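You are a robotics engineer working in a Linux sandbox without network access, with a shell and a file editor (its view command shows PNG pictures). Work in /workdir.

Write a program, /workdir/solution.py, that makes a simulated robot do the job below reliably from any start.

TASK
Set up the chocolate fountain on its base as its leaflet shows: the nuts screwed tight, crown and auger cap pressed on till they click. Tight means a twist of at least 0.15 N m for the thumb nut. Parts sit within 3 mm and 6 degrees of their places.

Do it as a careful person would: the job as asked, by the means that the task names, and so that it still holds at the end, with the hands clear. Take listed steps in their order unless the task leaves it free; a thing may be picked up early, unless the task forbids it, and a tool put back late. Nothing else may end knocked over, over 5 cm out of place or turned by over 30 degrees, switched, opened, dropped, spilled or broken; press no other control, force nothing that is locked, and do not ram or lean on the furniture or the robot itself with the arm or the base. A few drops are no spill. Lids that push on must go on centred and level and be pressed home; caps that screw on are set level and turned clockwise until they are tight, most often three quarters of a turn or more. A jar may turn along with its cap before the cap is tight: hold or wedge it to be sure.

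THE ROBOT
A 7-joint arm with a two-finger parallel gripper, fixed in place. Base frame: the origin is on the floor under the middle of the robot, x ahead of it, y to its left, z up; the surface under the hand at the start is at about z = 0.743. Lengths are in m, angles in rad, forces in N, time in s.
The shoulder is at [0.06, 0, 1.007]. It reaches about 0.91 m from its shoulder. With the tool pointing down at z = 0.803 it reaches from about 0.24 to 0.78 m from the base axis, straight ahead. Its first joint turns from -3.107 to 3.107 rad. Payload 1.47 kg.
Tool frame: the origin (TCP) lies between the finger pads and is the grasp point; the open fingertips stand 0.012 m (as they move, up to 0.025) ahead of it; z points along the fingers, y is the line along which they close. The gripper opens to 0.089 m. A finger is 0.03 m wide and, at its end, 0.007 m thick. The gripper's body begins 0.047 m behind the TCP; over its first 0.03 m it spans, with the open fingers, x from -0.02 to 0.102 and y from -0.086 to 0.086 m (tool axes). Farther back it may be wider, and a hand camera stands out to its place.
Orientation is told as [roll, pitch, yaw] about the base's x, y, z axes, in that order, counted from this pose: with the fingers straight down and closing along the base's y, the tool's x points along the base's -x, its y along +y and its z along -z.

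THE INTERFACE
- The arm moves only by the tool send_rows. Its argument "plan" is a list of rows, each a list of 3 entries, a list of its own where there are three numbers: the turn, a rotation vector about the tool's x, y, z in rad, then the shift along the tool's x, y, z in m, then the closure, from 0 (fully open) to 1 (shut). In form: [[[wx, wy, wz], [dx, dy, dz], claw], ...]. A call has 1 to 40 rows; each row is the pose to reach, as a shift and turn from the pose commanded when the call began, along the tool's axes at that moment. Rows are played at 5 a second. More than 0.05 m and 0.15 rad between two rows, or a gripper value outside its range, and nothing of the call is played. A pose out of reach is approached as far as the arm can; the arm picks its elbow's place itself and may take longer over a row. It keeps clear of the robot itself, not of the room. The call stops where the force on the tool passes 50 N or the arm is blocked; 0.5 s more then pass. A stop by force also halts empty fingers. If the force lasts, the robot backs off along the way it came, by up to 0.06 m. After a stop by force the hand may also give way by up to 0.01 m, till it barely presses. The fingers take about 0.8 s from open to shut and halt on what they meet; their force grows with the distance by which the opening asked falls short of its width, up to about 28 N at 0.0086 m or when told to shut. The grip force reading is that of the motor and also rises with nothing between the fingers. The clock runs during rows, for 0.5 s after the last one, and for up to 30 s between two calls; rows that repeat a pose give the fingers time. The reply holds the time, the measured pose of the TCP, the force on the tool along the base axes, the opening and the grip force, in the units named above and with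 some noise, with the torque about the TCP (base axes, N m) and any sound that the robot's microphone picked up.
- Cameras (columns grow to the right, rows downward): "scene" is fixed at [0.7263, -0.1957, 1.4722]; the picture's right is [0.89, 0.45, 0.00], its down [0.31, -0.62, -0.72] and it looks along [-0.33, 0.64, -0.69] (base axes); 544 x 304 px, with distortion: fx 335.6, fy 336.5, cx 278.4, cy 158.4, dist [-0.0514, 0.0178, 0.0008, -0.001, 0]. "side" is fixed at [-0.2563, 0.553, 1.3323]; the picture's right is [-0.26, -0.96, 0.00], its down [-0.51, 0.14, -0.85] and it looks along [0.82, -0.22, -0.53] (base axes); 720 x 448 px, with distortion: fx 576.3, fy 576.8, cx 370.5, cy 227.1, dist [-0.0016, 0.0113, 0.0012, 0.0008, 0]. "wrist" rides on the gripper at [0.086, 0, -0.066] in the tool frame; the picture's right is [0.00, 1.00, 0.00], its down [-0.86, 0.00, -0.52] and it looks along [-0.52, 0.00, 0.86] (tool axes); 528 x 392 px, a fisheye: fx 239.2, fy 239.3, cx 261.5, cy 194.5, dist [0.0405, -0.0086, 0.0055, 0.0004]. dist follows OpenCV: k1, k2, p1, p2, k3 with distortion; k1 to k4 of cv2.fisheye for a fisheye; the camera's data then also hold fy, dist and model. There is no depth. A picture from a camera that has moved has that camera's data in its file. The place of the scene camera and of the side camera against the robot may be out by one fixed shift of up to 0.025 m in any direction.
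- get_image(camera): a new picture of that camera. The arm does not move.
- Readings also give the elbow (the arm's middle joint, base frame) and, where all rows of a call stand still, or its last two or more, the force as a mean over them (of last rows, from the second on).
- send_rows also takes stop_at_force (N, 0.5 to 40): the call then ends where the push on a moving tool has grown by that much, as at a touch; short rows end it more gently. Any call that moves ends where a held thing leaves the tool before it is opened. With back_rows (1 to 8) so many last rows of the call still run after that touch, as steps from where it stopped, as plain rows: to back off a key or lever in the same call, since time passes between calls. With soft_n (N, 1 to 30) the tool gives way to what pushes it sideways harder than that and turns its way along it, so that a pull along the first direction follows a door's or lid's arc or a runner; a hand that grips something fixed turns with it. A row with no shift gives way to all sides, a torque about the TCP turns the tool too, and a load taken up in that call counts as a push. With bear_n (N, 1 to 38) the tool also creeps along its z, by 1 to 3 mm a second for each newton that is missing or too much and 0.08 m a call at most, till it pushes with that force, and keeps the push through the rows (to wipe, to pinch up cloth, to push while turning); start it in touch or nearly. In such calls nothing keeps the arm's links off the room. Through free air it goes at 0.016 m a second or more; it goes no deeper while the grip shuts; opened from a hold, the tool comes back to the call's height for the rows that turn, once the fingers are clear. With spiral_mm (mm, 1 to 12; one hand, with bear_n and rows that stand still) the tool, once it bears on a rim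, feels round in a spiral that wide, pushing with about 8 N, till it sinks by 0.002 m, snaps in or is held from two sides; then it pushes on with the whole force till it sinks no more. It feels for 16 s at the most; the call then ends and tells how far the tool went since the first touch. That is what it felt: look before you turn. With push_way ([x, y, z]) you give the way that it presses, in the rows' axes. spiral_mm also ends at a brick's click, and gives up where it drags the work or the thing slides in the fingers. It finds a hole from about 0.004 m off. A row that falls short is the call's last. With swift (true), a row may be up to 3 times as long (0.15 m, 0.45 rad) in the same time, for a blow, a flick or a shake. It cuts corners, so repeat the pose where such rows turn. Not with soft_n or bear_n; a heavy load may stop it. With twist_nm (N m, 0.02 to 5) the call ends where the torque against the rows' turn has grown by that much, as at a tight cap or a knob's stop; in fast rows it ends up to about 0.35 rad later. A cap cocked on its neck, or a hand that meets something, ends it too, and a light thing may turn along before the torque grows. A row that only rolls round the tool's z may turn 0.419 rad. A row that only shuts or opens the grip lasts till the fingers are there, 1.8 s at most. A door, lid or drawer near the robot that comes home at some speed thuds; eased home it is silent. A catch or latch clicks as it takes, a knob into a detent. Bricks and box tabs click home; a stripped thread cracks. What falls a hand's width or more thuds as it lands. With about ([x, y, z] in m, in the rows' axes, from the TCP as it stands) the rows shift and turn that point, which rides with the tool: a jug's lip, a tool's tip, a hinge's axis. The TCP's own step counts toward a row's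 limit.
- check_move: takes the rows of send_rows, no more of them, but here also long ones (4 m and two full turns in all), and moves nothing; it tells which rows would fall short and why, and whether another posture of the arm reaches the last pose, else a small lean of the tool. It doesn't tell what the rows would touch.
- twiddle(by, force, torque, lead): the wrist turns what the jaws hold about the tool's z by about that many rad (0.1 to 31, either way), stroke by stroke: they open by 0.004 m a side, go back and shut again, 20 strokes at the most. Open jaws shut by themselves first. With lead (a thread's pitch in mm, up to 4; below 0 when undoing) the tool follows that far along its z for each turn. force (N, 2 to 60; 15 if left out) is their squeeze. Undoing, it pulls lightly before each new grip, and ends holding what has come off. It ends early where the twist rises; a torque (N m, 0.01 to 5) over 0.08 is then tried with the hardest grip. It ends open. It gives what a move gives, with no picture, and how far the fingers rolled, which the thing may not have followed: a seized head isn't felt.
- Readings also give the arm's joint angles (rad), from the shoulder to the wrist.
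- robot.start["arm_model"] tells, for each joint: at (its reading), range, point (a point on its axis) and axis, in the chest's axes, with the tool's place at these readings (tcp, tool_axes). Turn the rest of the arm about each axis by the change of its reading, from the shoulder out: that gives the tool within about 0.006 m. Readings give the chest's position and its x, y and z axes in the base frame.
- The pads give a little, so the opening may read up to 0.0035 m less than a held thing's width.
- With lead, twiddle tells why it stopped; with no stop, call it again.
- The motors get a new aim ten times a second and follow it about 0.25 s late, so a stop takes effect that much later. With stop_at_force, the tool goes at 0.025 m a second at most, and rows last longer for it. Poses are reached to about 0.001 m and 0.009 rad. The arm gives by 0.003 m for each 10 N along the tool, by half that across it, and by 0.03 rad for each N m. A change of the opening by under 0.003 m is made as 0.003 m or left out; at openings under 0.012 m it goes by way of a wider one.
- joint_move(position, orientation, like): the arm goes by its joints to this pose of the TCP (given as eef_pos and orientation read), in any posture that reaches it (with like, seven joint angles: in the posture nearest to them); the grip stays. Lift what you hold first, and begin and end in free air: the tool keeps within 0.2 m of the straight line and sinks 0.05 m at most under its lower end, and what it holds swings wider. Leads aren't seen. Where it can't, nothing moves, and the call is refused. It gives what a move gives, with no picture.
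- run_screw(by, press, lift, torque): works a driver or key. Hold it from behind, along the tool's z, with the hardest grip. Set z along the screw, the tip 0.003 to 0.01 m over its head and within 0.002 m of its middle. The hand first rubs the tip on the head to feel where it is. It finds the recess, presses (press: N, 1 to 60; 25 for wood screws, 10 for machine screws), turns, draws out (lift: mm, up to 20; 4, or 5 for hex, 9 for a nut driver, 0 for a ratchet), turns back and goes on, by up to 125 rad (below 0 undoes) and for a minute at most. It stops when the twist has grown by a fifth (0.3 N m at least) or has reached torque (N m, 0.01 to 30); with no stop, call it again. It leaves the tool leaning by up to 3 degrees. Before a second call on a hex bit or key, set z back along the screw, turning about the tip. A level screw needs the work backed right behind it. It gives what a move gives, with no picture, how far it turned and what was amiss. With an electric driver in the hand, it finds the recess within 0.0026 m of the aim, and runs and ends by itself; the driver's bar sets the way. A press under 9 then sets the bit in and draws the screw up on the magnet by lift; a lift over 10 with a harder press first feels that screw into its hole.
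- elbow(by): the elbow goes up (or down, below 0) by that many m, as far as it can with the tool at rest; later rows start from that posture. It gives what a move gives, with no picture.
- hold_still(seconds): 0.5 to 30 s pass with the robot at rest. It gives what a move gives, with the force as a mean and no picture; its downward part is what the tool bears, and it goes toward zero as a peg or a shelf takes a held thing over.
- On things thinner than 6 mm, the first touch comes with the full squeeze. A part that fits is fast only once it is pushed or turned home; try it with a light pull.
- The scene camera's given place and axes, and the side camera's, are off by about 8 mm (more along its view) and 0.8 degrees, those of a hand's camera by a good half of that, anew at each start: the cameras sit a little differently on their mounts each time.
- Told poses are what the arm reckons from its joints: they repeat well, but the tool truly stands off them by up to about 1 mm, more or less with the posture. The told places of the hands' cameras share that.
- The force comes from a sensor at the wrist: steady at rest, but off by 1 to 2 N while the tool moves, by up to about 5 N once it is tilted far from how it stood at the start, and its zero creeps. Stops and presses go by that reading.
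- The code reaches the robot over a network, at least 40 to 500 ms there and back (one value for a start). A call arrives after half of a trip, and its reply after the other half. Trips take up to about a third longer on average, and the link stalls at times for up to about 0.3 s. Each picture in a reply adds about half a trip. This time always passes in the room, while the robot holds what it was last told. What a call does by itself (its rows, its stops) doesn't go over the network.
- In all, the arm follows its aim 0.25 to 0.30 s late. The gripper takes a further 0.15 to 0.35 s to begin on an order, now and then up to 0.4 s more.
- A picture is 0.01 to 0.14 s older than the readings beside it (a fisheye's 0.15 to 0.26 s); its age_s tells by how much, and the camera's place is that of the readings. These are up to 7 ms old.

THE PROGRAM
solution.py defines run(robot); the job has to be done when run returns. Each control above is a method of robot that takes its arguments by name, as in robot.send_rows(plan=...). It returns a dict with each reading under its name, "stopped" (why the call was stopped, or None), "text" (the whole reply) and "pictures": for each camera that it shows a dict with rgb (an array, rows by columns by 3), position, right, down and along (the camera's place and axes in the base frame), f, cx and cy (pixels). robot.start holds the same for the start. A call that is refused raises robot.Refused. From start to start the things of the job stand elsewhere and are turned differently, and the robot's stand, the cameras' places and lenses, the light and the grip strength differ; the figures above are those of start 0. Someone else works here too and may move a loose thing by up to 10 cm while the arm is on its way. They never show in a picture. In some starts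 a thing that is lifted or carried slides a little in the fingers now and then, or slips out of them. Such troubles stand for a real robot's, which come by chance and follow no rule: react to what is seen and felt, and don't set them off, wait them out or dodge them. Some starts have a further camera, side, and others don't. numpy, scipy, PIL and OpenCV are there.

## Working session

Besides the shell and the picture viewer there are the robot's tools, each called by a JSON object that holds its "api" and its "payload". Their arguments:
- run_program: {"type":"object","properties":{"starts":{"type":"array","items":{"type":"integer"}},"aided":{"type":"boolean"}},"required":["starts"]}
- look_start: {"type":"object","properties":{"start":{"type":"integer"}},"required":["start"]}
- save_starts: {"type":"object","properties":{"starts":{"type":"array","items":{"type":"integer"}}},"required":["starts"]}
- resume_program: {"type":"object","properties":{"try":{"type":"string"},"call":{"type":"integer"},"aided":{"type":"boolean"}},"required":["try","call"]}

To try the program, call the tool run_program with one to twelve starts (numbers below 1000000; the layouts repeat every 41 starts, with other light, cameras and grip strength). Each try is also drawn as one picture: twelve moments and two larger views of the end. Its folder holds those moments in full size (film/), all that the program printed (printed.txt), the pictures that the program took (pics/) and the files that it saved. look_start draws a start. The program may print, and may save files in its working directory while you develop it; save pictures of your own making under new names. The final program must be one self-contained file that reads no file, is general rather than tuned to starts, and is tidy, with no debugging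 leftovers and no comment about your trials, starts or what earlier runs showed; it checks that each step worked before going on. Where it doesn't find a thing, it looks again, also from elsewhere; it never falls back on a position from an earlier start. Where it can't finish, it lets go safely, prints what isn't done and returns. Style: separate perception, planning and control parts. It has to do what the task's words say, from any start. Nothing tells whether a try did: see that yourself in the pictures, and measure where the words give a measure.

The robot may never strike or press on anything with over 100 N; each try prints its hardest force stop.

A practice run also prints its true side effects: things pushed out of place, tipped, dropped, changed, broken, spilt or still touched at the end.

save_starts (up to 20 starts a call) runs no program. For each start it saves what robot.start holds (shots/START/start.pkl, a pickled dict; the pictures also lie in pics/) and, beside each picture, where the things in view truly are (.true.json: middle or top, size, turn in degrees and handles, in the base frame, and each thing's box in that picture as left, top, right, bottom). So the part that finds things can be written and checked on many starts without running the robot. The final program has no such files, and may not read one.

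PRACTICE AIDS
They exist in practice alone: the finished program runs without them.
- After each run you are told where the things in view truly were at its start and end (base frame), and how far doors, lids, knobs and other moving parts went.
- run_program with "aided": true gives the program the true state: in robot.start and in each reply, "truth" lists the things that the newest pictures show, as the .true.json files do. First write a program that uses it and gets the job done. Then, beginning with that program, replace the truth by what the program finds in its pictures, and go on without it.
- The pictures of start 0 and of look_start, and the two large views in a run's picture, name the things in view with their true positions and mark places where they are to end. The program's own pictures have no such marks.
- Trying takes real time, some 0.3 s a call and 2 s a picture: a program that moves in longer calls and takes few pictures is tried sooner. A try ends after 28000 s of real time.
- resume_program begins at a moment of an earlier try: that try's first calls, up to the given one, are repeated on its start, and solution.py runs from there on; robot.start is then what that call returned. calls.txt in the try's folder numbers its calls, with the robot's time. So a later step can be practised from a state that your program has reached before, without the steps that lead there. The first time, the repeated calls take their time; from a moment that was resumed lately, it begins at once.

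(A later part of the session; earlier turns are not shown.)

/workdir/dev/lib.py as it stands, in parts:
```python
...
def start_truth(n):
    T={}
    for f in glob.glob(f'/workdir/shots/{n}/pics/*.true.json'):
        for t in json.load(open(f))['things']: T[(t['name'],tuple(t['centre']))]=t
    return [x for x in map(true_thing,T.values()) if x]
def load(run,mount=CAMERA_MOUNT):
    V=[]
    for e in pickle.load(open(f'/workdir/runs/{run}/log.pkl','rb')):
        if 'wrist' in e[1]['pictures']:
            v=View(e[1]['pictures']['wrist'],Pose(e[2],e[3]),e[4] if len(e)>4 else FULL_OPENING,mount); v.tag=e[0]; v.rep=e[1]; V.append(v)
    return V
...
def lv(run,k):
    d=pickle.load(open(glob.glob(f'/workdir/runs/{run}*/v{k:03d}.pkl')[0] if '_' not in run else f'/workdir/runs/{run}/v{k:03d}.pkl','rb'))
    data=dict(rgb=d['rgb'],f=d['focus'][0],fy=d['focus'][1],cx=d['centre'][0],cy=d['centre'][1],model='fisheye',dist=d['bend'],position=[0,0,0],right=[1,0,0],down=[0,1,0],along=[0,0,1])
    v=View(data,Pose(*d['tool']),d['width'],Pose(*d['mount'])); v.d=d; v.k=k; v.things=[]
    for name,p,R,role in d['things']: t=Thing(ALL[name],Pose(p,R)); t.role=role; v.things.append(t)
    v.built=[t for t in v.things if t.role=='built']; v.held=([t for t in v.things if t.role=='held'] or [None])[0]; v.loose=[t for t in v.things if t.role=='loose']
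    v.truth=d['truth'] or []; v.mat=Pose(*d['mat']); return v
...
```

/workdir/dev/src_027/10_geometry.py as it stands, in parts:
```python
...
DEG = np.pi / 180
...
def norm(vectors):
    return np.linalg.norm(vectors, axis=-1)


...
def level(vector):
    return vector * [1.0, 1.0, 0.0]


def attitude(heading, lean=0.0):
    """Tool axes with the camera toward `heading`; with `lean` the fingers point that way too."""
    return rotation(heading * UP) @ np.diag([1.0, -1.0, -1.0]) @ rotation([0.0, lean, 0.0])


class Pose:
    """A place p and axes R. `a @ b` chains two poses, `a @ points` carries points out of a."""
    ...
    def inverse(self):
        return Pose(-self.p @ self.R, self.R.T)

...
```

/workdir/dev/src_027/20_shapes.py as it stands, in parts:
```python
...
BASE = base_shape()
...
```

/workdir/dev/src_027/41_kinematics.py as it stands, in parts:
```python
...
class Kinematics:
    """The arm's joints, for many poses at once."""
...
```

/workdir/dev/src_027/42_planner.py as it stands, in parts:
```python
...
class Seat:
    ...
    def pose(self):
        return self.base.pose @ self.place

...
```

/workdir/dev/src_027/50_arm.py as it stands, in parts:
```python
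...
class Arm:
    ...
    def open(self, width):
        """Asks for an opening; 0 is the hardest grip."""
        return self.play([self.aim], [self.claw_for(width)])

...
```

```bash
cd /workdir; cat > dev/t40.py <<'EOF'
import re,glob,sys,pickle,numpy as np
def nums(s): return [float(x) for x in s.split()]
for f in sorted(glob.glob('/workdir/runs/02[67]_start*/log.txt')):
    L=open(f).read().split('\n'); d=f[:-8]; k=0; cnt=0
    for i,l in enumerate(L):
        m=re.search(r' view (\d+)',l)
        if m: k=int(m[1])
        m=re.search(r'> click_on <([a-z ]*) \[',l)
        if not m or m[1]!=sys.argv[1]: continue
        cnt+=1
        if cnt>4: continue
        rows=[]; goal=''
        for l2 in L[i+1:]:
            if '< press' in l2 or '< click_on' in l2: break
            g=re.search(r'> travel P\[.*\](h\S+)',l2)
            if g: goal=g[1]
            r=re.search(r'send \d+ (\{.*\})? *\[([^\]]*)\] F \[([^\]]*)\].* w (\S+) ',l2)
            if r and (rows or r[1]): rows.append((nums(r[2]),nums(r[3]),'heard' in l2,float(r[4])))
        if not rows: print(d[14:],'no press'); continue
        v=pickle.load(open(f'{d}/v{k+1:03d}.pkl','rb')); tr=[t for t in v['truth'] if t['name'].endswith(m[1])]; tw=[t for t in v['truth'] if t['name'].endswith('base')]
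        hit=[j for j,r in enumerate(rows) if r[2]]; j=hit[0] if hit else int(np.argmax([r[1][2] for r in rows]))
        print(d[14:],goal,'click' if hit else 'NONE ','F %.0f'%max(r[1][2] for r in rows[:j+1]),'lat %.1f'%max(np.hypot(*r[1][:2]) for r in rows[:j+1]),'dz',' '.join('%.1f'%(r[0][2]-rows[1][0][2]) for r in rows[1:j+1][::max(1,j//7)]),'end %.1f'%(rows[j][0][2]-rows[1][0][2]),[(t['foot_top_z'],t['tilt'],np.round((np.array(t['centre'])-tw[0]['centre'])[:2]*1e3).tolist() if tw else '') for t in tr])
EOF
python3 dev/t40.py crown | cut -c1-200; python3 dev/t40.py "auger cap" | cut -c1-200
```

```text
026_start0 h270/0 click F 17 lat 1.7 dz 0.0 0.0 -0.6 -0.6 -0.6 -0.6 -0.7 -0.8 -0.9 -1.7 end -1.7 [([0.965, 0.987], 0, [0.0, 0.0])]
026_start1 h40/5 click F 16 lat 2.8 dz 0.0 -0.1 -0.1 -0.3 -1.0 -1.0 -1.1 -1.2 -1.3 -1.4 end -1.4 [([0.965, 0.987], 0, [0.0, 0.0])]
026_start2 h130/0 click F 18 lat 1.9 dz 0.0 0.0 0.0 -0.4 -0.5 -0.8 -0.8 -0.8 -0.9 -1.0 -1.8 end -1.8 [([0.965, 0.987], 0, [1.0, 0.0])]
026_start3 h230/0 click F 23 lat 2.1 dz 0.0 -0.3 -0.4 -0.4 -0.4 -0.5 -0.5 -0.6 -0.7 -1.5 end -1.5 [([0.965, 0.987], 0, [0.0, 0.0])]
026_start4 h130/0 click F 17 lat 3.4 dz 0.0 -0.2 -0.2 -0.2 -0.2 -0.4 -1.2 end -1.2 [([0.965, 0.987], 0, [0.0, 0.0])]
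026_start5 h50/0 click F 19 lat 2.4 dz 0.0 0.0 -0.1 -0.2 -0.2 -0.2 -0.3 -0.3 -0.4 -0.2 -0.9 end -0.9 [([0.965, 0.987], 0, [1.0, 0.0])]
026_start7 h-80/0 click F 24 lat 2.4 dz 0.0 -0.2 -0.3 -0.6 -0.7 -0.8 -1.0 -1.0 -1.1 -2.0 end -2.0 [([0.965, 0.987], 0, [0.0, 1.0])]
026_start8 h130/0 click F 18 lat 2.3 dz 0.0 -0.2 -0.2 -0.4 -0.7 -0.8 -1.8 end -1.8 [([0.965, 0.987], 0, [0.0, 0.0])]
027_start10 h30/10 click F 32 lat 2.2 dz 0.0 -0.3 -1.2 -1.2 -1.2 -1.1 -1.1 -1.0 end -1.0 [([0.965, 0.987], 0, [0.0, 0.0])]
027_start11 h30/5 click F 21 lat 1.3 dz 0.0 0.0 0.0 -0.1 -0.1 -0.4 -0.9 -1.3 -1.3 -1.3 -1.3 -1.3 -1.3 end -1.3 [([0.965, 0.987], 0, [0.0, 1.0])]
027_start13 h50/0 click F 15 lat 2.9 dz 0.0 0.0 0.0 -0.1 -0.1 -0.2 -0.3 -0.4 -1.2 end -1.2 [([0.965, 0.987], 0, [0.0, 0.0])]
027_start14 h40/5 NONE  F 40 lat 1.8 dz 0.0 -0.1 -0.2 -1.1 -1.2 -1.2 -1.1 -1.1 -1.1 end -0.9 [([0.965, 0.987], 0, [0.0, 0.0])]
027_start14 h40/5 NONE  F 41 lat 3.8 dz 0.0 -0.3 -0.5 -1.3 -1.3 -1.3 -1.2 -1.2 -1.2 end -1.3 [([0.965, 0.987], 0, [0.0, 0.0])]
027_start14 h40/5 NONE  F 42 lat 3.4 dz 0.0 -0.9 -1.0 -2.0 -2.0 -1.9 -1.9 -1.9 -2.1 end -2.1 [([0.965, 0.987], 0, [0.0, 0.0])]
027_start14 h40/5 NONE  F 43 lat 2.6 dz 0.0 -0.1 -0.4 -1.1 -1.0 -1.0 -1.0 -1.4 -1.4 end -1.4 [([0.965, 0.987], 0, [0.0, 0.0])]
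027_start16 h30/5 click F 19 lat 2.0 dz 0.0 -0.1 -0.1 -0.1 -0.4 -1.0 -1.1 -1.1 -1.1 -1.1 -1.1 -1.1 end -1.1 [([0.965, 0.987], 0, [0.0, 0.0])]
027_start20 h120/0 click F 21 lat 1.1 dz 0.0 -0.3 -0.4 -0.5 -0.6 -0.9 -1.0 -1.3 -1.4 -1.5 -1.6 -2.3 end -2.3 [([0.965, 0.987], 0, [0.0, 0.0])]
027_start21 h110/0 click F 30 lat 3.9 dz 0.0 -0.7 -0.7 -0.8 -0.8 -0.9 -1.3 -1.4 end -2.0 [([0.965, 0.987], 0, [0.0, 0.0])]
027_start24 h40/5 NONE  F 40 lat 3.6 dz 0.0 -0.2 -0.4 -0.5 -0.8 -0.8 -0.8 -0.9 -0.8 end -0.8 [([0.965, 0.987], 0, [0.0, 0.0])]
027_start24 h40/5 NONE  F 40 lat 3.6 dz 0.0 -0.1 -0.2 -0.9 -1.1 -0.9 -0.9 -0.9 -0.8 end -0.8 [([0.965, 0.987], 0, [0.0, 0.0])]
027_start24 h40/5 click F 42 lat 3.1 dz 0.0 -0.1 -0.4 -0.5 -0.8 -0.8 -0.8 -0.9 -0.9 end 7.7 [([0.965, 0.987], 0, [0.0, 0.0])]
027_start7 h-80/0 click F 25 lat 2.1 dz 0.0 -0.2 -0.2 -0.4 -0.5 -0.6 -0.7 -0.8 -0.8 -0.8 -0.9 -1.0 -1.9 end -1.9 [([0.965, 0.987], 0, [0.0, 0.0])]
027_start9 h0/0 click F 28 lat 4.0 dz 0.0 -0.1 -0.4 -0.6 -0.6 -0.7 -0.9 -1.9 end -1.9 [([0.965, 0.987], 0, [0.0, 1.0])]
026_start0 h40/5 click F 16 lat 4.4 dz 0.0 -0.1 -0.1 -0.1 -0.3 -0.2 -0.9 -0.9 -0.9 -0.9 -1.1 end -1.1 [([0.973, 1.001], 0, [0.0, 0.0])]
026_start1 h40/5 click F 38 lat 5.0 dz 0.0 0.0 -0.9 -0.9 -0.7 -0.7 -0.7 -0.7 end -1.2 [([0.973, 1.001], 0, [0.0, 0.0])]
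026_start2 h-10/0 click F 26 lat 1.9 dz 0.0 -0.1 -0.1 -0.2 -0.3 -0.3 -0.5 -1.4 end -1.4 [([0.973, 1.001], 0, [1.0, 0.0])]
026_start3 h230/0 click F 16 lat 2.1 dz 0.0 -0.4 -0.5 -0.5 -0.6 -0.6 -0.7 -1.7 end -1.7 [([0.973, 1.001], 0, [-1.0, 1.0])]
026_start4 h130/0 click F 24 lat 2.4 dz 0.0 -0.1 0.2 0.1 0.1 0.0 0.0 -0.1 -0.1 -0.4 -1.6 end -1.6 [([0.973, 1.001], 0, [-1.0, 0.0])]
026_start5 h50/0 click F 20 lat 2.1 dz 0.0 0.0 0.0 0.0 -0.1 -0.1 -0.1 -0.2 -0.2 -0.3 -0.2 -1.1 end -1.1 [([0.973, 1.001], 0, [0.0, 0.0])]
026_start7 h-80/0 click F 16 lat 3.0 dz 0.0 -0.5 -0.6 -0.6 -0.7 -0.7 -0.8 -1.6 end -1.6 [([0.973, 1.001], 0, [0.0, 1.0])]
026_start8 h130/0 click F 16 lat 2.1 dz 0.0 -0.5 -0.5 -0.6 -0.7 -1.5 end -1.5 [([0.973, 1.001], 0, [0.0, 0.0])]
027_start10 h30/10 click F 32 lat 2.6 dz 0.0 -0.1 -0.3 -0.8 -0.8 -0.8 -0.9 -1.3 end -1.3 [([0.973, 1.001], 0, [1.0, 0.0])]
027_start11 h30/5 NONE  F 1 lat 0.5 dz 0.0 end 0.0 [([0.973, 1.001], 0, [1.0, 0.0])]
027_start11 h30/5 click F 22 lat 2.5 dz 0.0 -0.1 -0.2 -0.9 -0.9 -0.9 -1.2 end -1.4 [([0.973, 1.001], 0, [1.0, 0.0])]
027_start13 h50/0 click F 20 lat 3.0 dz 0.0 0.0 0.0 -0.1 -0.1 -0.1 -0.2 -0.2 -0.3 -0.3 -0.4 -1.2 end -1.2 [([0.973, 1.001], 0, [0.0, 0.0])]
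027_start16 h30/10 click F 26 lat 3.5 dz 0.0 0.0 -0.2 -0.5 -0.7 -0.7 -0.8 -0.8 -0.8 end -1.4 [([0.973, 1.001], 0, [0.0, 0.0])]
027_start20 h120/0 click F 26 lat 2.4 dz 0.0 -0.1 -0.1 -0.2 -0.4 -0.4 -0.5 -0.5 -0.5 -0.6 -0.6 -0.7 -1.4 end -1.4 [([0.973, 1.001], 0, [-1.0, 0.0])]
027_start21 h110/0 click F 17 lat 3.7 dz 0.0 0.0 0.0 0.0 -0.1 -0.1 -0.2 -0.2 -1.3 end -1.3 [([0.973, 1.001], 0, [0.0, 0.0])]
027_start24 h40/5 click F 12 lat 2.9 dz 0.0 -0.2 -0.2 -0.4 -0.8 -0.9 -0.9 -1.2 end -1.2 [([0.973, 1.001], 0, [0.0, 0.0])]
027_start7 h-80/0 NONE  F 6 lat 1.8 dz 0.0 -0.1 end -0.1 [([0.973, 1.001], 0, [-1.0, 0.0])]
027_start7 h-80/0 click F 5 lat 1.3 dz 0.0 -0.4 -1.6 end -1.6 [([0.973, 1.001], 0, [-2.0, 0.0])]
027_start9 h0/0 click F 14 lat 3.5 dz 0.0 -0.1 -0.1 -0.2 -0.2 -0.3 -1.1 end -1.1 [([0.973, 1.001], 0, [0.0, 1.0])]
```

```bash
cd /workdir; cat > dev/t41.py <<'EOF'
exec(open('/workdir/dev/lib.py').read())
s=pickle.load(open('/workdir/shots/14/start.pkl','rb')); K=Kinematics(s); print(K.limits[3],K.shoulder)
K._awkwardness=lambda j:0*j[:,0]
for z in (1.0,1.015,1.03,1.045):
  for lean in (0,2,5):
    rs=np.arange(.60,.72,.01); P=[Pose(K.shoulder*[1,1,0]+[r,0,z],attitude(0,lean*DEG)) for r in rs]; j,c=K.inverse(P)
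    print(z,lean,' '.join('%.2f:%.2f'%(r,q[3]) for r,q,cc in zip(rs,j,c) if np.isfinite(cc)))
R=[]
for n in range(30):
    s=pickle.load(open(f'/workdir/shots/{n}/start.pkl','rb')); K=Kinematics(s); b=[t for t in start_truth(n) if t.shape is BASE][0]; R.append('%d:%.3f'%(n,norm(level(b.pose.p-K.shoulder))))
print(*R)
EOF
python3 dev/t41.py; for s in 11 7; do f=runs/027_start$s/log.txt; n=$(grep -n "> click_on <auger cap" $f | head -1 | cut -d: -f1); sed -n "$((n-5)),$((n+14))p" $f | sed 's/  */ /g; s/q \[[^]]*\]//' | cut -c1-220; done
```

```text
[-0.05  3.16] [0.06 0.   1.01]
1.0 0 0.60:1.36 0.61:1.30 0.62:1.23 0.63:1.15 0.64:1.07 0.65:0.98 0.66:0.87 0.67:0.72
1.0 2 0.60:1.42 0.61:1.36 0.62:1.29 0.63:1.23 0.64:1.15 0.65:1.07 0.66:0.98 0.67:0.86 0.68:0.71
1.0 5 0.60:1.50 0.61:1.44 0.62:1.39 0.63:1.32 0.64:1.26 0.65:1.19 0.66:1.11 0.67:1.02 0.68:0.92 0.69:0.79 0.70:0.59
1.015 0 0.60:1.31 0.61:1.25 0.62:1.18 0.63:1.10 0.64:1.01 0.65:0.91 0.66:0.78 0.67:0.58
1.015 2 0.60:1.38 0.61:1.31 0.62:1.25 0.63:1.18 0.64:1.10 0.65:1.01 0.66:0.91 0.67:0.78 0.68:0.57
1.015 5 0.60:1.46 0.61:1.40 0.62:1.34 0.63:1.28 0.64:1.21 0.65:1.14 0.66:1.05 0.67:0.96 0.68:0.84 0.69:0.69
1.03 0 0.60:1.27 0.61:1.20 0.62:1.12 0.63:1.04 0.64:0.94 0.65:0.83 0.66:0.66
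1.03 2 0.60:1.33 0.61:1.27 0.62:1.20 0.63:1.12 0.64:1.04 0.65:0.94 0.66:0.82 0.67:0.66
1.03 5 0.60:1.42 0.61:1.36 0.62:1.30 0.63:1.23 0.64:1.16 0.65:1.08 0.66:0.99 0.67:0.89 0.68:0.75 0.69:0.49
1.045 0 0.60:1.21 0.61:1.14 0.62:1.06 0.63:0.97 0.64:0.86 0.65:0.72
1.045 2 0.60:1.28 0.61:1.21 0.62:1.14 0.63:1.06 0.64:0.97 0.65:0.86 0.66:0.72
1.045 5 0.60:1.37 0.61:1.31 0.62:1.25 0.63:1.18 0.64:1.10 0.65:1.02 0.66:0.92 0.67:0.79 0.68:0.61
0:0.655 1:0.675 2:0.617 3:0.536 4:0.502 5:0.611 6:0.661 7:0.501 8:0.515 9:0.532 10:0.684 11:0.692 12:0.668 13:0.562 14:0.658 15:0.624 16:0.682 17:0.668 18:0.576 19:0.613 20:0.501 21:0.551 22:0.580 23:0.661 24:0.667 25:0.618 26:0.569 27:0.567 28:0.502 29:0.668
 756 1623.6 < lower_to h 1.0 cpu0
 756 1623.6 > release
 757 1624.8 . send 1 [ 649.3 307.3 1019.3] F [ 0.5 -0.3 -0.4] T0.03 h-152.1 w 34.3 g 0  e1.27
 758 1626.2 . send 4 [ 649.6 307.2 1049.1] F [ 0.3 -0.4 -0.4] T0.02 h-152.1 w 34.3 g 0  e1.27
 758 1626.2 < release <auger cap [651.7 308.7 973.7] t0.1 s0.68> cpu0
 758 1626.2 > click_on <auger cap [651.7 308.7 973.7] t0.1 s0.68> seat[651.4 308.7 972.7] 0.0300 0.0030
 759 1627.3 . hold 0 [ 649.7 307.1 1049.1] F [ 0.4 -0.5 -0.5] T0.03 h-152.1 w 34.3 g 0  e1.27
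 760 1627.3 view 90
 760 1627.3 = fit_fountain <base [651.4 308.7 815.4] t0.0 y47.8 s0.60> -> <base [651.6 308.4 815.3] t0.0 y47.8 s0.60> 0.4849
 760 1627.3 > press [0.6516, 0.3084, 1.0026] 0.0030 42 
 760 1627.3 > travel P[ 649.8 307.4 1037.1]h30/5 0.0030
 761 1630.7 . send 7 [ 649.8 306.9 1036.3] F [ 0.3 -0.2 -0.3] T0.01 h-150.1 w 2.9 g 0  e1.20
 761 1630.7 < travel cpu0
 762 1632.9 . send 13 {'stop_at_force': 4.0} [ 649.4 307. 1026.3] F [ 0.3 -0.4 -0.2] T0.00 h-150.1 w 0.0 g 6  e1.21 stopped in row 8: the force on the tool changed by as much as was asked; the commanded pos
 763 1633.9 . send 2 [ 649.6 307.2 1026.3] F [ 0. -0.4 0.7] T0.00 h-150.1 w 0.0 g 1  e1.21 stopped in row 2: the held thing left the tool; the commanded pose is now the measured one
 764 1635.5 . send 4 [ 649.2 306.9 1034. ] F [ 0.4 -0.3 -0.7] T0.00 h-150.1 w 4.0 g 0  e1.20
 764 1635.5 < press False cpu0
 765 1636.8 . send 3 [ 649.7 307. 1059.1] F [ 0.3 -0.4 -0.4] T-0.01 h-150.1 w 4.0 g 0  e1.19
 766 1638.7 . send 1 [ 649.7 307. 1059.5] F [ 0.4 -0.4 -0.6] T-0.01 h-150.1 w 69.5 g 0  e1.19
 766 1638.7 TROUBLE click_on the auger cap did not click
 652 1458.9 < lower_to h -0.6 cpu0
 652 1458.9 > release
 653 1460.2 . send 1 [ 546.5 -105.5 1018.3] F [ 0.1 1. -0.9] T-0.08 h170.4 w 34.3 g 0  e1.30
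 654 1461.7 . send 4 [ 546.6 -105.4 1048.7] F [ 0. 0.7 -1.5] T-0.06 h170.4 w 34.3 g 0  e1.30
 654 1461.7 < release <auger cap [ 549. -106. 971.6] t0.5 s0.62> cpu0
 654 1461.7 > click_on <auger cap [ 549. -106. 971.6] t0.5 s0.62> seat[ 548.5 -105.8 972.3] 0.0300 0.0030
 655 1462.8 . hold 0 [ 546.6 -105.4 1048.4] F [ 0.1 0.6 -1.4] T-0.06 h170.4 w 34.3 g 0  e1.30
 656 1462.8 view 86
 656 1462.8 = fit_fountain <base [ 548.5 -105.8 815. ] t0.0 y0.4 s0.55> -> <base [ 548.9 -106. 815. ] t0.0 y0.4 s0.55> 0.4637
 656 1462.8 > press [0.5489, -0.106, 1.0023] 0.0030 42 
 656 1462.8 > travel P[ 548.9 -106. 1036.9]h-80/0 0.0030
 657 1467.8 . send 15 [ 548.9 -105.8 1037.2] F [ 0.2 0.9 -0.2] T0.01 h99.8 w 3.1 g 0  e1.29
 657 1467.8 < travel cpu0
 658 1470.2 . send 13 {'stop_at_force': 4.0} [ 549. -105.8 1025.7] F [0.4 1.4 0.6] T0.01 h99.8 w 2.9 g 0  e1.29 stopped in row 9: the force on the tool changed by as much as was asked; the commanded pos
 659 1472.1 . send 2 [ 549.1 -105.8 1025.3] F [0.2 1. 2.5] T0.01 h99.8 w 0.0 g 22  e1.29
 660 1473.7 . send 2 [ 549.5 -105.8 1025.2] F [-0.8 1.6 5.5] T0.01 h99.8 w 0.0 g 0  e1.29
 661 1475.5 . send 2 [ 549.3 -106.8 1025.4] F [0.1 0.7 1. ] T0.01 h99.8 w 0.0 g 0  e1.29 stopped in row 2: the held thing left the tool; the commanded pose is now the measured one
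 662 1477.5 . send 4 [ 549. -107.4 1033.2] F [ 0.3 0.9 -0.5] T-0.01 h99.8 w 2.1 g 0  e1.29
 662 1477.5 < press False cpu0
 663 1478.8 . send 3 [ 549.4 -107.3 1057.9] F [ 0.3 0.7 -0.6] T0.00 h99.8 w 2.1 g 0  e1.29
```

```bash
cd /workdir; f=runs/027_start12/log.txt; sed -n "922,945p;985,1024p" $f | sed 's/  */ /g; s/q \[[^]]*\]//' | cut -c1-330; grep -n "force on the tool passed" $f | sed 's/  */ /g' | cut -c1-200
```

```text
 569 1319.4 . send 6 [611.1 83.3 812. ] F [-0.4 0.5 0.1] T0.04 h70.4 w 64.4 g 0  e1.10
 569 1319.4 < travel cpu0
 570 1320.5 . hold 0 [611.1 83.3 812.1] F [-0.4 0.4 0.1] T0.04 h70.4 w 64.4 g 0  e1.10
 571 1320.5 view 65
 571 1320.5 = refit <large tier [607.9 73.8 742.6] t0.0 s0.56> -> <large tier [608.5 73.9 742.3] t1.1 s0.63> True
 571 1320.5 > travel P[611.4 84. 812. ]h250/54
 572 1322.7 . send 5 [611.1 83.6 811.9] F [-0.4 0.4 -0.2] T0.03 h68.8 w 64.4 g 0  e1.11
 572 1322.7 < travel cpu0
 573 1324.7 . send 7 {'stop_at_force': 4.0} [611. 84. 787.5] F [-0.3 0.5 -0.2] T0.02 h68.8 w 64.4 g 0  e1.09
 574 1326.8 . send 1 [611.1 84.1 787.6] F [-1.4 0.1 3.1] T0.08 h68.6 w 49.9 g 28  e1.09
 575 1328.9 . send 7 [611.3 84.1 826.9] F [-0.3 0.5 -1. ] T0.03 h68.7 w 49.9 g 27  e1.11
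 576 1330.0 . hold 0 [611.4 84.1 826.8] F [-0.3 0.5 -1. ] T0.03 h68.7 w 49.9 g 28  e1.11
 577 1330.0 view 66
 577 1330.0 = fit_held <large tier [608.6 74. 781.5] t1.2 s0.63> -> <large tier [608.5 74.1 781.9] t1.2 s0.48> 0.4755
 577 1330.0 < pick cpu1
 577 1330.0 > bring seat[604.8 400.8 881.5]
 577 1330.0 > travel P[ 607.8 390.3 1040.8]h106/55
 578 1335.8 . send 40 [ 553.1 167.3 1169.5] F [0.2 0.9 0.1] T-0.13 h155.9 w 6.2 g 2  e1.30 heard: thud stopped in row 16: the held thing left the tool; the commanded pose is now the measured on
 578 1335.8 TROUBLE travel the large tier left the fingers
 578 1335.8 > recover
 578 1335.8 > lift_clear
 579 1336.9 . send 2 [ 553. 167. 1179.6] F [ 0. 0.7 -0.1] T-0.12 h155.7 w 0.0 g 21  e1.30
 579 1336.9 < lift_clear cpu0
 580 1338.0 . hold 0 [ 553.1 166.9 1179.5] F [ 0. 0.7 -0.2] T-0.12 h155.7 w 0.0 g 21  e1.30
 598 1377.2 . send 9 [560.5 58.4 960.6] F [-0.4 1.3 0.1] T-0.10 h-137.9 w 88.5 g 0  e1.30
 598 1377.2 < travel cpu0
 599 1378.4 . hold 0 [560.5 58.4 960.6] F [-0.4 1.2 0.1] T-0.10 h-137.9 w 88.5 g 0  e1.30
 600 1378.4 view 72
 600 1378.4 > travel P[689.9 200.1 960.9]h35/27 0.0888
 601 1381.4 . send 10 [690.1 199.9 960.7] F [-0.3 0.8 0.2] T-0.08 h-145.3 w 88.5 g 0  e1.26
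 601 1381.4 < travel cpu0
 602 1382.5 . hold 0 [690.1 200. 960.5] F [-0.2 1. 0.2] T-0.09 h-145.3 w 88.5 g 0  e1.26
 603 1382.5 view 73
 603 1382.5 > travel P[413.9 485.3 960.9]h37/27 0.0888
 604 1387.4 . send 17 [413.8 485.5 961.4] F [-0.2 1. -0.1] T-0.09 h-143.6 w 88.5 g 0  e1.29
 604 1387.4 < travel cpu0
 605 1388.6 . hold 0 [413.8 485.5 961.4] F [-0.3 1. -0.2] T-0.09 h-143.6 w 88.5 g 0  e1.29
 606 1388.6 view 74
 606 1388.6 = fit_fountain <base [605.2 400.2 815.8] t0.0 y36.5 s0.58> -> <base [605.8 400. 815.3] t0.0 y36.5 s0.58> 0.4474
 606 1388.6 = fit_fountain <base [605.4 399.4 815.8] t0.0 y36.5 s0.58> -> <base [605.8 400. 815.3] t0.0 y36.5 s0.58> 0.4478
 606 1388.6 < survey [<base [605.8 400. 815.3] t0.0 y36.5 s0.58> <shaft seal [605.8 400. 815.3] t0.0 s0.68> <auger [605.8 400. 825.3] t0.0 y37.6 s0.52> <tower [605.8 400. 814.8] t0.0 y36.5 s0.39> <thumb nut [560.8 419.6 819.3] t0.0 s0.43> <thumb nut [611.3 351.3 819.3] t0.0 s0.38> <thumb nut [645.2 429.1 819.3] t0.0 s0.41> <crum
 606 1388.6 > fallen_onto seat[605.8 400. 880.8]
 606 1388.6 < fallen_onto cpu0
 606 1388.6 > pick <large tier [421.3 258.3 741. ] t0.5 s0.31> seat[605.8 400. 880.8]
 606 1388.6 > travel P[419. 269.2 855.5]h-80/55 0.0640
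 607 1406.1 . send 23 [419.3 269.5 856.1] F [-0.2 0.6 -0.1] T-0.03 h99.3 w 64.4 g 0  e1.21
 608 1407.2 . elbo 0 [419.5 269.3 855.9] F [-0.2 0.7 -0.1] T-0.03 h99.3 w 64.4 g 0  e1.22
 608 1407.2 < travel cpu0
 609 1408.4 . hold 0 [419.4 269.2 855.7] F [-0.2 0.7 0. ] T-0.02 h99.3 w 64.4 g 0  e1.22
 610 1408.4 view 75
 610 1408.4 = refit <large tier [421.3 258.3 741. ] t0.5 s0.31> -> <large tier [423.4 260.1 741. ] t1.6 s0.39> True
 610 1408.4 > travel P[422.7 270.5 810.6]h-80/54 0.0640
 611 1410.7 . send 6 [422.6 270.9 810.3] F [-0.2 0.5 -0.1] T-0.02 h102.5 w 64.4 g 0  e1.20
 611 1410.7 < travel cpu0
 612 1411.8 . hold 0 [422.6 270.8 810.4] F [-0.2 0.5 -0.1] T-0.03 h102.5 w 64.4 g 0  e1.20
 613 1411.8 view 76
 613 1411.8 = refit <large tier [423.4 260.1 741. ] t1.6 s0.39> -> <large tier [424.1 261.4 739.5] t3.4 s0.34> True
 613 1411.8 > travel P[424.4 270.6 809.4]h-80/53
 614 1414.0 . send 5 [424.5 270.9 809.9] F [-0.1 0.6 0.1] T-0.04 h103.0 w 64.4 g 0  e1.20
 614 1414.0 < travel cpu0
 615 1415.9 . send 8 {'stop_at_force': 4.0} [425.1 270.8 790.7] F [-0.3 0.1 1.2] T-0.05 h102.9 w 64.0 g 0  e1.19 stopped in row 7: the force on the tool changed by as much as was asked; the commanded pos
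 615 1415.9 TROUBLE pick the fingers met something on their way to the large tier
 615 1415.9 > recover
 616 1417.6 . send 1 [425.1 270.6 791.2] F [-0.4 -0.4 2.2] T-0.04 h102.9 w 69.8 g 0  e1.19
108: 67 120.0 . send 2 [604.8 383.1 850.1] F [ 0.1 -0.1 1.4] T0.00 h-179.9 w 12.1 g 0 q [ 0.7 0.8 -0.2 1.2 0.1 1.1 0.5] e1.18 stopped in row 2: the force on the tool passed its limit at 50 N (the read
```

```bash
cd /workdir; f=runs/027_start28/log.txt; sed -n "36,50p;85,128p" $f | sed 's/  */ /g; s/q \[[^]]*\]//' | grep -v "travel\|hold" | cut -c1-330; grep -n "< survey" $f | grep -o "<shaft[^>]*>\|<tower[^>]*>" | head -8
```

```text
 24 37.4 view 5
 24 37.4 < survey [<base [ 549.2 -107. 815.3] t0.0 y-0.0 s0.65> <tower [586.7 138. 742.8] t0.2 y9.6 s0.65> <crumb screen [363.3 108.3 743.8] t0.5 s0.68> <largest tier [ 605.6 -302.6 742.8] t0.1 s0.83> <smallest tier [ 392.5 -166.8 743.3] t0.1 s0.82> <crown [345.6 -35.6 744.6] t0.1 s0.80> <small tier [ 456.3 -268.3 743. ] t0.2 s0
 24 37.4 > pick <shaft seal [574.7 38.7 743. ] t2.4 s0.80> seat[ 549.2 -107. 815.3]
 25 64.9 . send 18 [574.4 39.7 839.4] F [-0.2 0.1 0.2] T-0.01 h-59.7 w 34.9 g 0  e1.27
 27 65.9 view 6
 27 65.9 = refit <shaft seal [574.7 38.7 743. ] t2.4 s0.80> -> <shaft seal [574.7 38.7 743. ] t2.4 s0.00> False
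 27 65.9 TROUBLE pick the shaft seal is no longer where it was
 27 65.9 > recover
 28 67.4 . send 1 [574.4 39.7 839.5] F [-0.2 0.2 0. ] T0.00 h-59.7 w 40.7 g 0  e1.27
 29 69.0 . send 5 [574.2 39.7 900.2] F [0. 0.3 0.1] T0.00 h-59.7 w 40.7 g 0  e1.28
 48 120.0 . send 15 [365.2 200.2 952.6] F [-0.2 0.3 0. ] T-0.02 h174.6 w 88.9 g 0  e1.24
 49 121.4 . elbo 0 [365.3 200.1 952.4] F [-0.3 0.6 0.1] T-0.04 h174.7 w 88.9 g 0  e1.27
 51 122.4 view 12
 52 126.3 . send 14 [274. 86.2 952.7] F [-0.3 0.3 0.5] T0.02 h118.1 w 88.9 g 0  e1.22
 53 127.5 . elbo 0 [274.2 86.3 952.8] F [-0.4 -0.1 0.3] T0.04 h118.1 w 88.9 g 0  e1.25
 55 128.6 view 13
 56 132.2 . send 13 [501.4 46.1 951.9] F [-0.6 0.3 0.1] T0.01 h148.7 w 88.9 g 0  e1.30
 58 133.3 view 14
 59 137.3 . send 15 [ 486.9 -226.5 952.4] F [-0.4 0.3 -0.2] T-0.02 h-171.4 w 88.9 g 0  e1.27
 60 138.8 . elbo 0 [ 486.9 -226.4 952.3] F [-0.8 0.1 0. ] T-0.02 h-171.4 w 88.9 g 0  e1.30
 62 139.9 view 15
 63 143.8 . send 14 [ 216.7 -222.4 952.2] F [-0.3 0. -0.1] T0.00 h-173.6 w 88.9 g 0  e1.13
 64 144.7 . elbo 0 [ 216.7 -222.5 952.3] F [-0.2 0.1 -0.1] T-0.01 h-173.6 w 88.9 g 0  e1.13
 66 145.8 view 16
 67 147.0 . elbo 0 [ 216.7 -222.5 952.3] F [-0.3 0. 0. ] T-0.01 h-173.6 w 88.9 g 0  e1.13
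 68 150.1 . send 12 [ 369.1 -382.4 952.2] F [-0.4 0.1 -0.2] T0.00 h165.4 w 88.9 g 0  e1.28
 69 151.5 . elbo 0 [ 369.4 -382. 952. ] F [-0.4 0.5 0.1] T-0.03 h165.4 w 88.9 g 0  e1.30
 71 152.6 view 17
 71 152.6 = fit_fountain <base [ 549.2 -107.1 815.4] t0.0 y-0.1 s0.65> -> <base [ 549.6 -107. 815.1] t0.0 y0.3 s0.65> 0.6591
 71 152.6 = fit_fountain <base [ 549.6 -107. 815.4] t0.0 y-0.1 s0.65> -> <base [ 549.6 -107. 815.1] t0.0 y0.2 s0.65> 0.6585
 71 152.6 < survey [<base [ 549.6 -107. 815.1] t0.0 y0.3 s0.65> <tower [539.9 106.2 743.5] t0.1 y9.1 s0.66> <crumb screen [363.9 108.5 743.2] t0.4 s0.70> <smallest tier [ 392.4 -166.9 743. ] t0.2 s0.83> <largest tier [ 605.9 -302.8 743.2] t0.2 s0.81> <crown [345.8 -35.8 743.9] t0.3 s0.77> <large tier [ 352.3 -342.3 742.8] t0.3 s
 71 152.6 > fallen_onto seat[ 549.6 -107. 815.1]
 71 152.6 < fallen_onto cpu0
 71 152.6 > pick <shaft seal [575.7 39.1 742.3] t3.8 s0.78> seat[ 549.6 -107. 815.1]
 71 152.6 TROUBLE pick the hand cannot get at the shaft seal
 71 152.6 > recover
 72 183.4 . send 1 [ 369.1 -382.3 952.1] F [-0.6 0.3 0. ] T-0.01 h165.4 w 88.9 g 0  e1.30
<tower [586.7 138.  742.8] t0.2 y9.6 s0.65>
<shaft seal [574.7  38.7 743. ] t2.4 s0.80>
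<tower [539.9 106.2 743.5] t0.1 y9.1 s0.66>
<shaft seal [575.7  39.1 742.3] t3.8 s0.78>
<tower [539.5 106.3 742.7] t0.1 y9.0 s0.67>
<shaft seal [575.6  38.4 741.3] t4.7 s0.83>
<tower [539.8 106.1 743.3] t0.1 y9.0 s0.67>
<shaft seal [575.3  38.3 742. ] t3.6 s0.77>
```

```bash
cd /workdir; cat dev/V | head -30; dev/V 027_start28 2 1.2 6 14 && cp tmp/a.png tmp/b.png; dev/V 027_start12 2 1.2 66 67 75 76; python3 - <<'EOF'
exec(open('/workdir/dev/lib.py').read())
v=lv('027_start12',76)
for t in v.truth:
    if t['name'] in('large tier','fountain crown'): print({k:t[k] for k in ('name','centre','tilt','foot_top_z')})
EOF
sed -n "96,112p" runs/027_start12/log.txt | sed 's/  */ /g; s/q \[[^]]*\]//' | cut -c1-260
```

```text
#!/usr/bin/env python3
# V run cols scale [plain] [crop=x0,y0,x1,y1] k...   -> tmp/a.png
exec(open('/workdir/dev/lib.py').read())
a=sys.argv[1:]; run,cols,sc=a[0],int(a[1]),float(a[2]); a=a[3:]; plain='plain' in a; a=[x for x in a if x!='plain']; crop=None
if a[0].startswith('crop='): crop=[int(int(x)*sc) for x in a.pop(0)[5:].split(',')]
ims=[]
for k in a:
    r,k=k.split(':') if ':' in k else (run,k)
    v=lv(r,int(k)); im=full(v,scale=sc,plain=plain)
    if crop: im=im[crop[1]:crop[3],crop[0]:crop[2]].copy(); cv2.putText(im,f"v{v.k} c{v.d['call']}",(3,14),0,.45,(0,255,255))
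    ims.append(im)
sheet(ims,cols)
{'name': 'large tier', 'centre': [0.423, 0.259, 0.758], 'tilt': 176, 'foot_top_z': [0.74, 0.776]}
{'name': 'fountain crown', 'centre': [0.441, 0.321, 0.754], 'tilt': 0, 'foot_top_z': [0.743, 0.765]}
 55 107.0 . send 2 [606. 384.3 858.3] F [-0.3 -0.5 7.1] T0.01 h-179.9 w 12.5 g 0  e1.17
 56 108.0 . send 2 [606. 384.3 858.3] F [-0.7 -0.9 8.3] T0.00 h-179.9 w 12.1 g 0  e1.17
 57 109.1 . send 2 [605.9 384.2 858.3] F [-0.8 -0.2 10.6] T-0.01 h-179.9 w 12.1 g 0  e1.18
 58 110.2 . send 2 [605.9 384.2 858.3] F [-1.4 -0.7 11.8] T-0.02 h-179.9 w 12.1 g 0  e1.18
 59 111.3 . send 2 [605.9 384.2 858.3] F [-1.1 -1.3 14.2] T0.01 h-179.9 w 12.1 g 0  e1.17
 60 112.4 . send 2 [605.8 384.1 858.3] F [-0.6 -0.3 15.1] T-0.01 h-179.9 w 12.5 g 0  e1.18
 61 113.4 . send 2 [605.8 384.1 858.3] F [-1.8 -1. 17.6] T0.00 h-179.9 w 12.5 g 1  e1.18
 62 114.5 . send 2 [605.8 384.1 858.3] F [-2.4 -1.5 19. ] T0.00 h-179.9 w 12.5 g 0  e1.18
 63 115.6 . send 2 [605.6 383.9 858.1] F [-0.7 -0.7 20.5] T0.00 h-179.9 w 12.5 g 1  e1.18
 64 116.7 . send 2 [605.6 383.9 858.1] F [-1.3 -1.1 21.9] T-0.01 h-179.9 w 12.5 g 0  e1.18
 65 117.8 . send 2 [605.5 383.7 858. ] F [ 0.2 -0.4 23.5] T0.01 h-179.9 w 12.9 g 2  e1.18
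 66 118.8 . send 2 [605.5 383.7 858. ] F [-0.3 -0.6 24.7] T0.00 h-179.9 w 12.9 g 2  e1.18
 67 120.0 . send 2 [604.8 383.1 850.1] F [ 0.1 -0.1 1.4] T0.00 h-179.9 w 12.1 g 0  e1.18 stopped in row 2: the force on the tool passed its limit at 50 N (the readings are from af
 68 121.5 . send 4 [604.7 383.4 857.9] F [ 0.2 -0.2 -0.2] T-0.01 h-179.9 w 12.1 g 0  e1.18
 68 121.5 < press True cpu0
 69 123.0 . send 4 [604.4 383.3 887.7] F [0. 0. 0.] T0.00 h-179.9 w 12.1 g 0  e1.19
 70 124.5 . send 1 [604.3 383.4 887.7] F [-0.1 -0.1 0. ] T-0.01 h-179.9 w 40.2 g 0  e1.19
```

View /workdir/tmp/b.png

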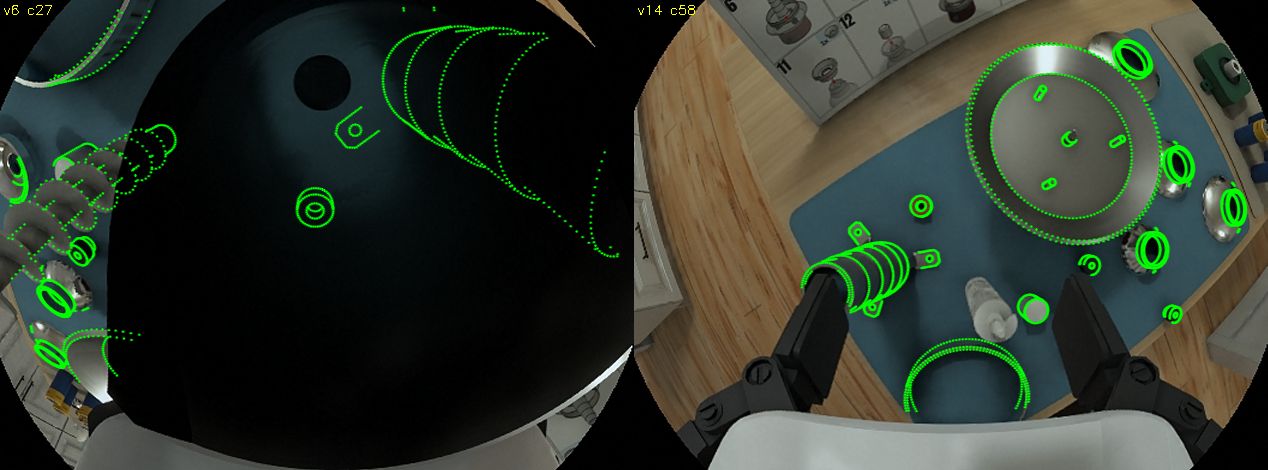

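View /workdir/tmp/a.png

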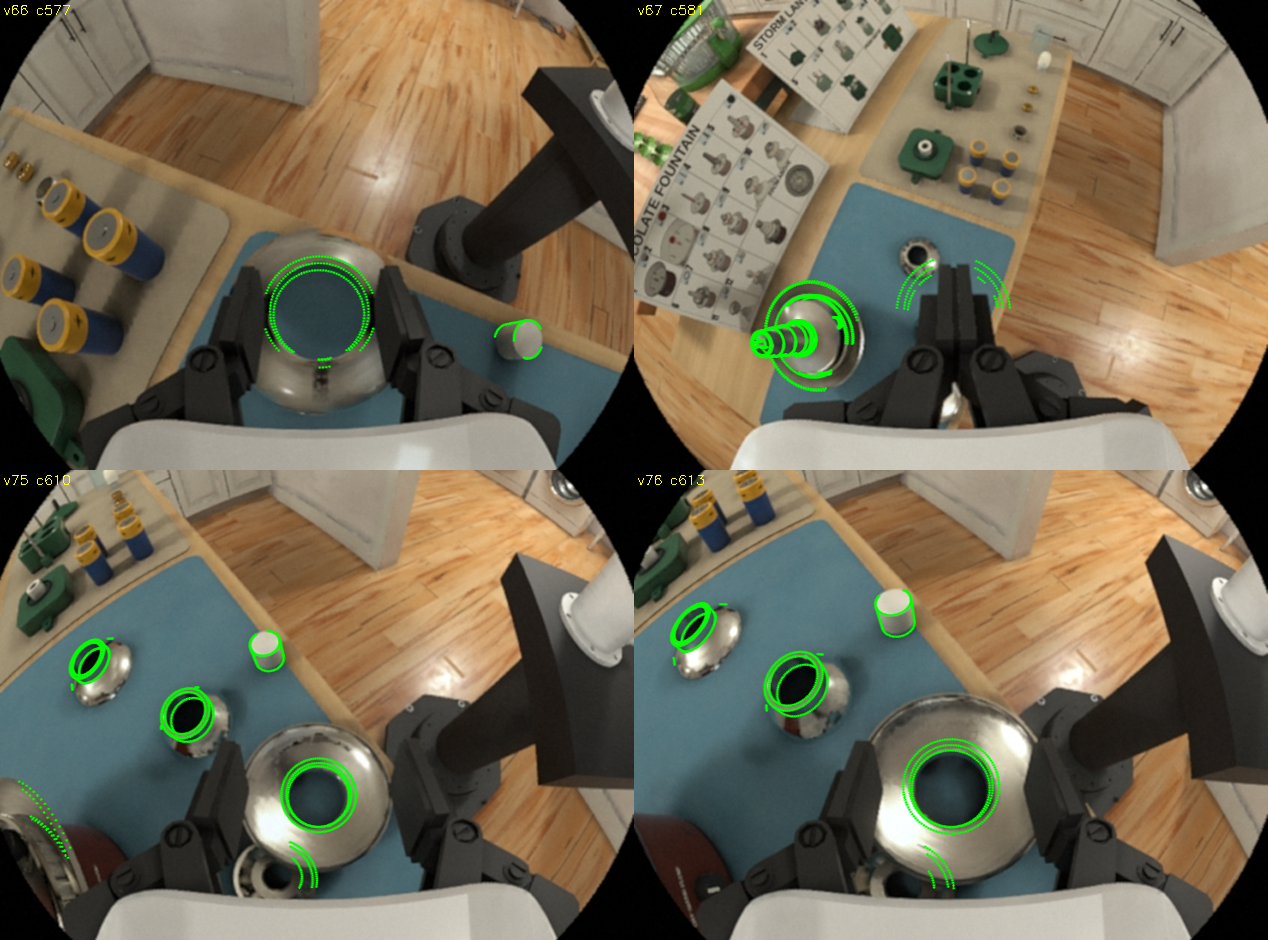

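```bash
cd /workdir; cat > dev/t42.py <<'EOF'
import re,glob,sys,numpy as np
pat=re.compile(r'^ *(\d+) .*= fit_held <([a-z ]*) \[([^\]]*)\] t(\S+)(?: y\S+)? s(\S+)> -> <[a-z ]* \[([^\]]*)\] t(\S+)(?: y\S+)? s(\S+)>')
for f in sorted(glob.glob('/workdir/runs/%s_start*/log.txt'%sys.argv[1])):
    out=[]; first=False
    for l in open(f):
        if '> pick' in l: first=True
        m=pat.match(l)
        if m:
            d=np.array(m[6].split(),float)-np.array(m[3].split(),float); dt=abs(float(m[7])-float(m[4]))
            if np.linalg.norm(d)>1.8 or dt>3.5: out.append('%s%s c%s d%s t%s>%s s%s'%('*' if first else '',m[2][:9],m[1],np.round(d,1).tolist(),m[4],m[7],m[8]))
            first=False
    print(f[14:-8],' | '.join(out))
EOF
python3 dev/t42.py '02[67]' | cut -c1-420
```

```text
026_start0 shaft sea c53 d[-1.1, -1.1, -2.3] t0.0>2.6 s0.66 | *crumb scr c497 d[-1.7, 2.0, -1.2] t0.1>0.8 s0.83
026_start1 *shaft sea c30 d[-0.5, -0.9, -2.0] t3.6>1.8 s0.72
026_start10 *shaft sea c30 d[-1.9, 1.0, -2.4] t2.2>4.3 s0.56 | *crumb scr c1288 d[0.2, -0.7, 2.6] t0.4>1.1 s0.69
026_start2 shaft sea c59 d[-0.9, -1.1, -1.5] t0.3>0.5 s0.52 | *crumb scr c502 d[3.4, 1.7, 5.4] t0.2>0.7 s0.55
026_start20 *shaft sea c31 d[0.3, 1.6, -1.6] t1.5>5.1 s0.53 | tower c103 d[-1.0, 4.4, -0.2] t0.2>1.7 s0.64 | *thumb nut c327 d[0.2, 0.6, 1.2] t3.1>7.2 s0.25
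026_start3 shaft sea c36 d[2.1, 0.4, -3.7] t0.2>1.4 s0.57 | tower c112 d[-8.0, -22.7, 12.1] t0.1>11.6 s0.42 | tower c128 d[-0.6, 2.6, -8.0] t0.2>1.2 s0.48 | tower c131 d[-2.3, -0.8, 0.0] t0.1>0.9 s0.47 | *crumb scr c492 d[-0.4, -2.6, 3.8] t0.3>2.1 s0.77 | crumb scr c505 d[2.9, 1.2, -7.4] t5.3>4.2 s0.88 | *crumb scr c529 d[1.7, -2.1, -0.9] t0.2>1.1 s0.73
026_start4 shaft sea c35 d[-2.0, 0.3, -1.8] t0.1>5.5 s0.60 | *crumb scr c395 d[3.0, -2.4, -0.4] t0.2>0.3 s0.68 | *crumb scr c451 d[1.4, -1.1, -0.6] t0.1>0.7 s0.74
026_start5 *shaft sea c46 d[1.4, 0.2, -2.0] t0.9>2.6 s0.66 | *crumb scr c467 d[1.6, 0.8, -1.5] t0.3>0.8 s0.77
026_start7 *shaft sea c30 d[1.0, -1.7, -2.2] t1.3>5.2 s0.57 | tower c126 d[8.0, 23.4, 11.8] t0.1>11.7 s0.28 | tower c143 d[-0.6, -0.9, 4.6] t0.4>0.2 s0.48 | tower c192 d[-5.7, -4.5, -0.6] t0.2>2.9 s0.44 | tower c310 d[1.2, 22.4, 1.4] t0.4>9.2 s0.53 | *crumb scr c620 d[2.7, -2.1, -0.7] t0.2>0.5 s0.70 | *auger cap c826 d[0.0, -1.1, -2.7] t2.2>2.0 s0.71
026_start8 tower c102 d[5.3, 27.6, 2.1] t0.1>10.6 s0.67 | *crumb scr c396 d[-0.5, -0.6, 2.8] t0.1>1.6 s0.85 | *crumb scr c432 d[3.0, -2.3, -1.6] t0.3>0.8 s0.80
027_start10 *crumb scr c514 d[0.0, -0.7, 2.7] t0.2>1.2 s0.68
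027_start11 *thumb nut c353 d[-9.0, 7.7, -6.1] t3.3>31.7 s0.30
027_start12 
027_start13 *crumb scr c386 d[1.3, 0.9, -1.7] t0.6>1.4 s0.75
027_start14 shaft sea c82 d[-1.5, -1.3, -1.7] t0.2>5.5 s0.60 | *shaft sea c154 d[1.6, 1.8, 0.1] t18.4>8.3 s0.57 | *thumb nut c461 d[0.4, -0.6, 2.6] t2.0>7.7 s0.32 | *crumb scr c699 d[1.9, 0.8, -1.1] t0.2>0.9 s0.76
027_start16 *shaft sea c31 d[3.5, -2.1, -3.4] t0.9>7.4 s0.60 | *crumb scr c514 d[4.5, 0.9, -0.2] t0.0>0.2 s0.80 | auger cap c796 d[0.4, 0.3, 3.0] t0.3>4.2 s0.71 | *auger cap c919 d[0.8, -0.3, -2.6] t2.4>2.4 s0.67 | auger cap c923 d[0.5, 0.3, 3.3] t0.1>3.6 s0.71
027_start20 *shaft sea c32 d[0.3, 1.4, -1.4] t1.7>4.9 s0.54 | *thumb nut c316 d[-1.2, 0.0, -0.3] t56.5>50.3 s0.59 | *crumb scr c427 d[-0.1, -1.1, 2.7] t0.4>1.1 s0.77
027_start21 *shaft sea c35 d[1.6, 1.3, -2.3] t0.8>2.4 s0.56 | *crumb scr c429 d[4.1, -3.2, -1.9] t0.4>0.7 s0.69 | largest t c469 d[-0.1, 2.2, -0.2] t0.1>0.7 s0.51 | largest t c472 d[-0.6, 1.1, -2.5] t0.3>2.2 s0.62 | large tie c504 d[0.4, 0.8, -3.9] t0.1>0.8 s0.68
027_start24 *shaft sea c30 d[-1.5, 0.1, -1.6] t1.3>3.5 s0.65 | *crumb scr c497 d[3.1, -0.5, 2.3] t0.4>1.5 s0.71
027_start28 
027_start7 *shaft sea c35 d[1.3, -2.2, -3.4] t1.7>4.6 s0.58 | *crumb scr c454 d[-0.2, -0.9, 2.9] t0.1>1.6 s0.70 | *auger cap c646 d[0.0, -1.0, -2.5] t2.2>2.3 s0.70
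027_start9 *crumb scr c394 d[-0.7, -1.7, 3.7] t0.3>1.8 s0.76
```

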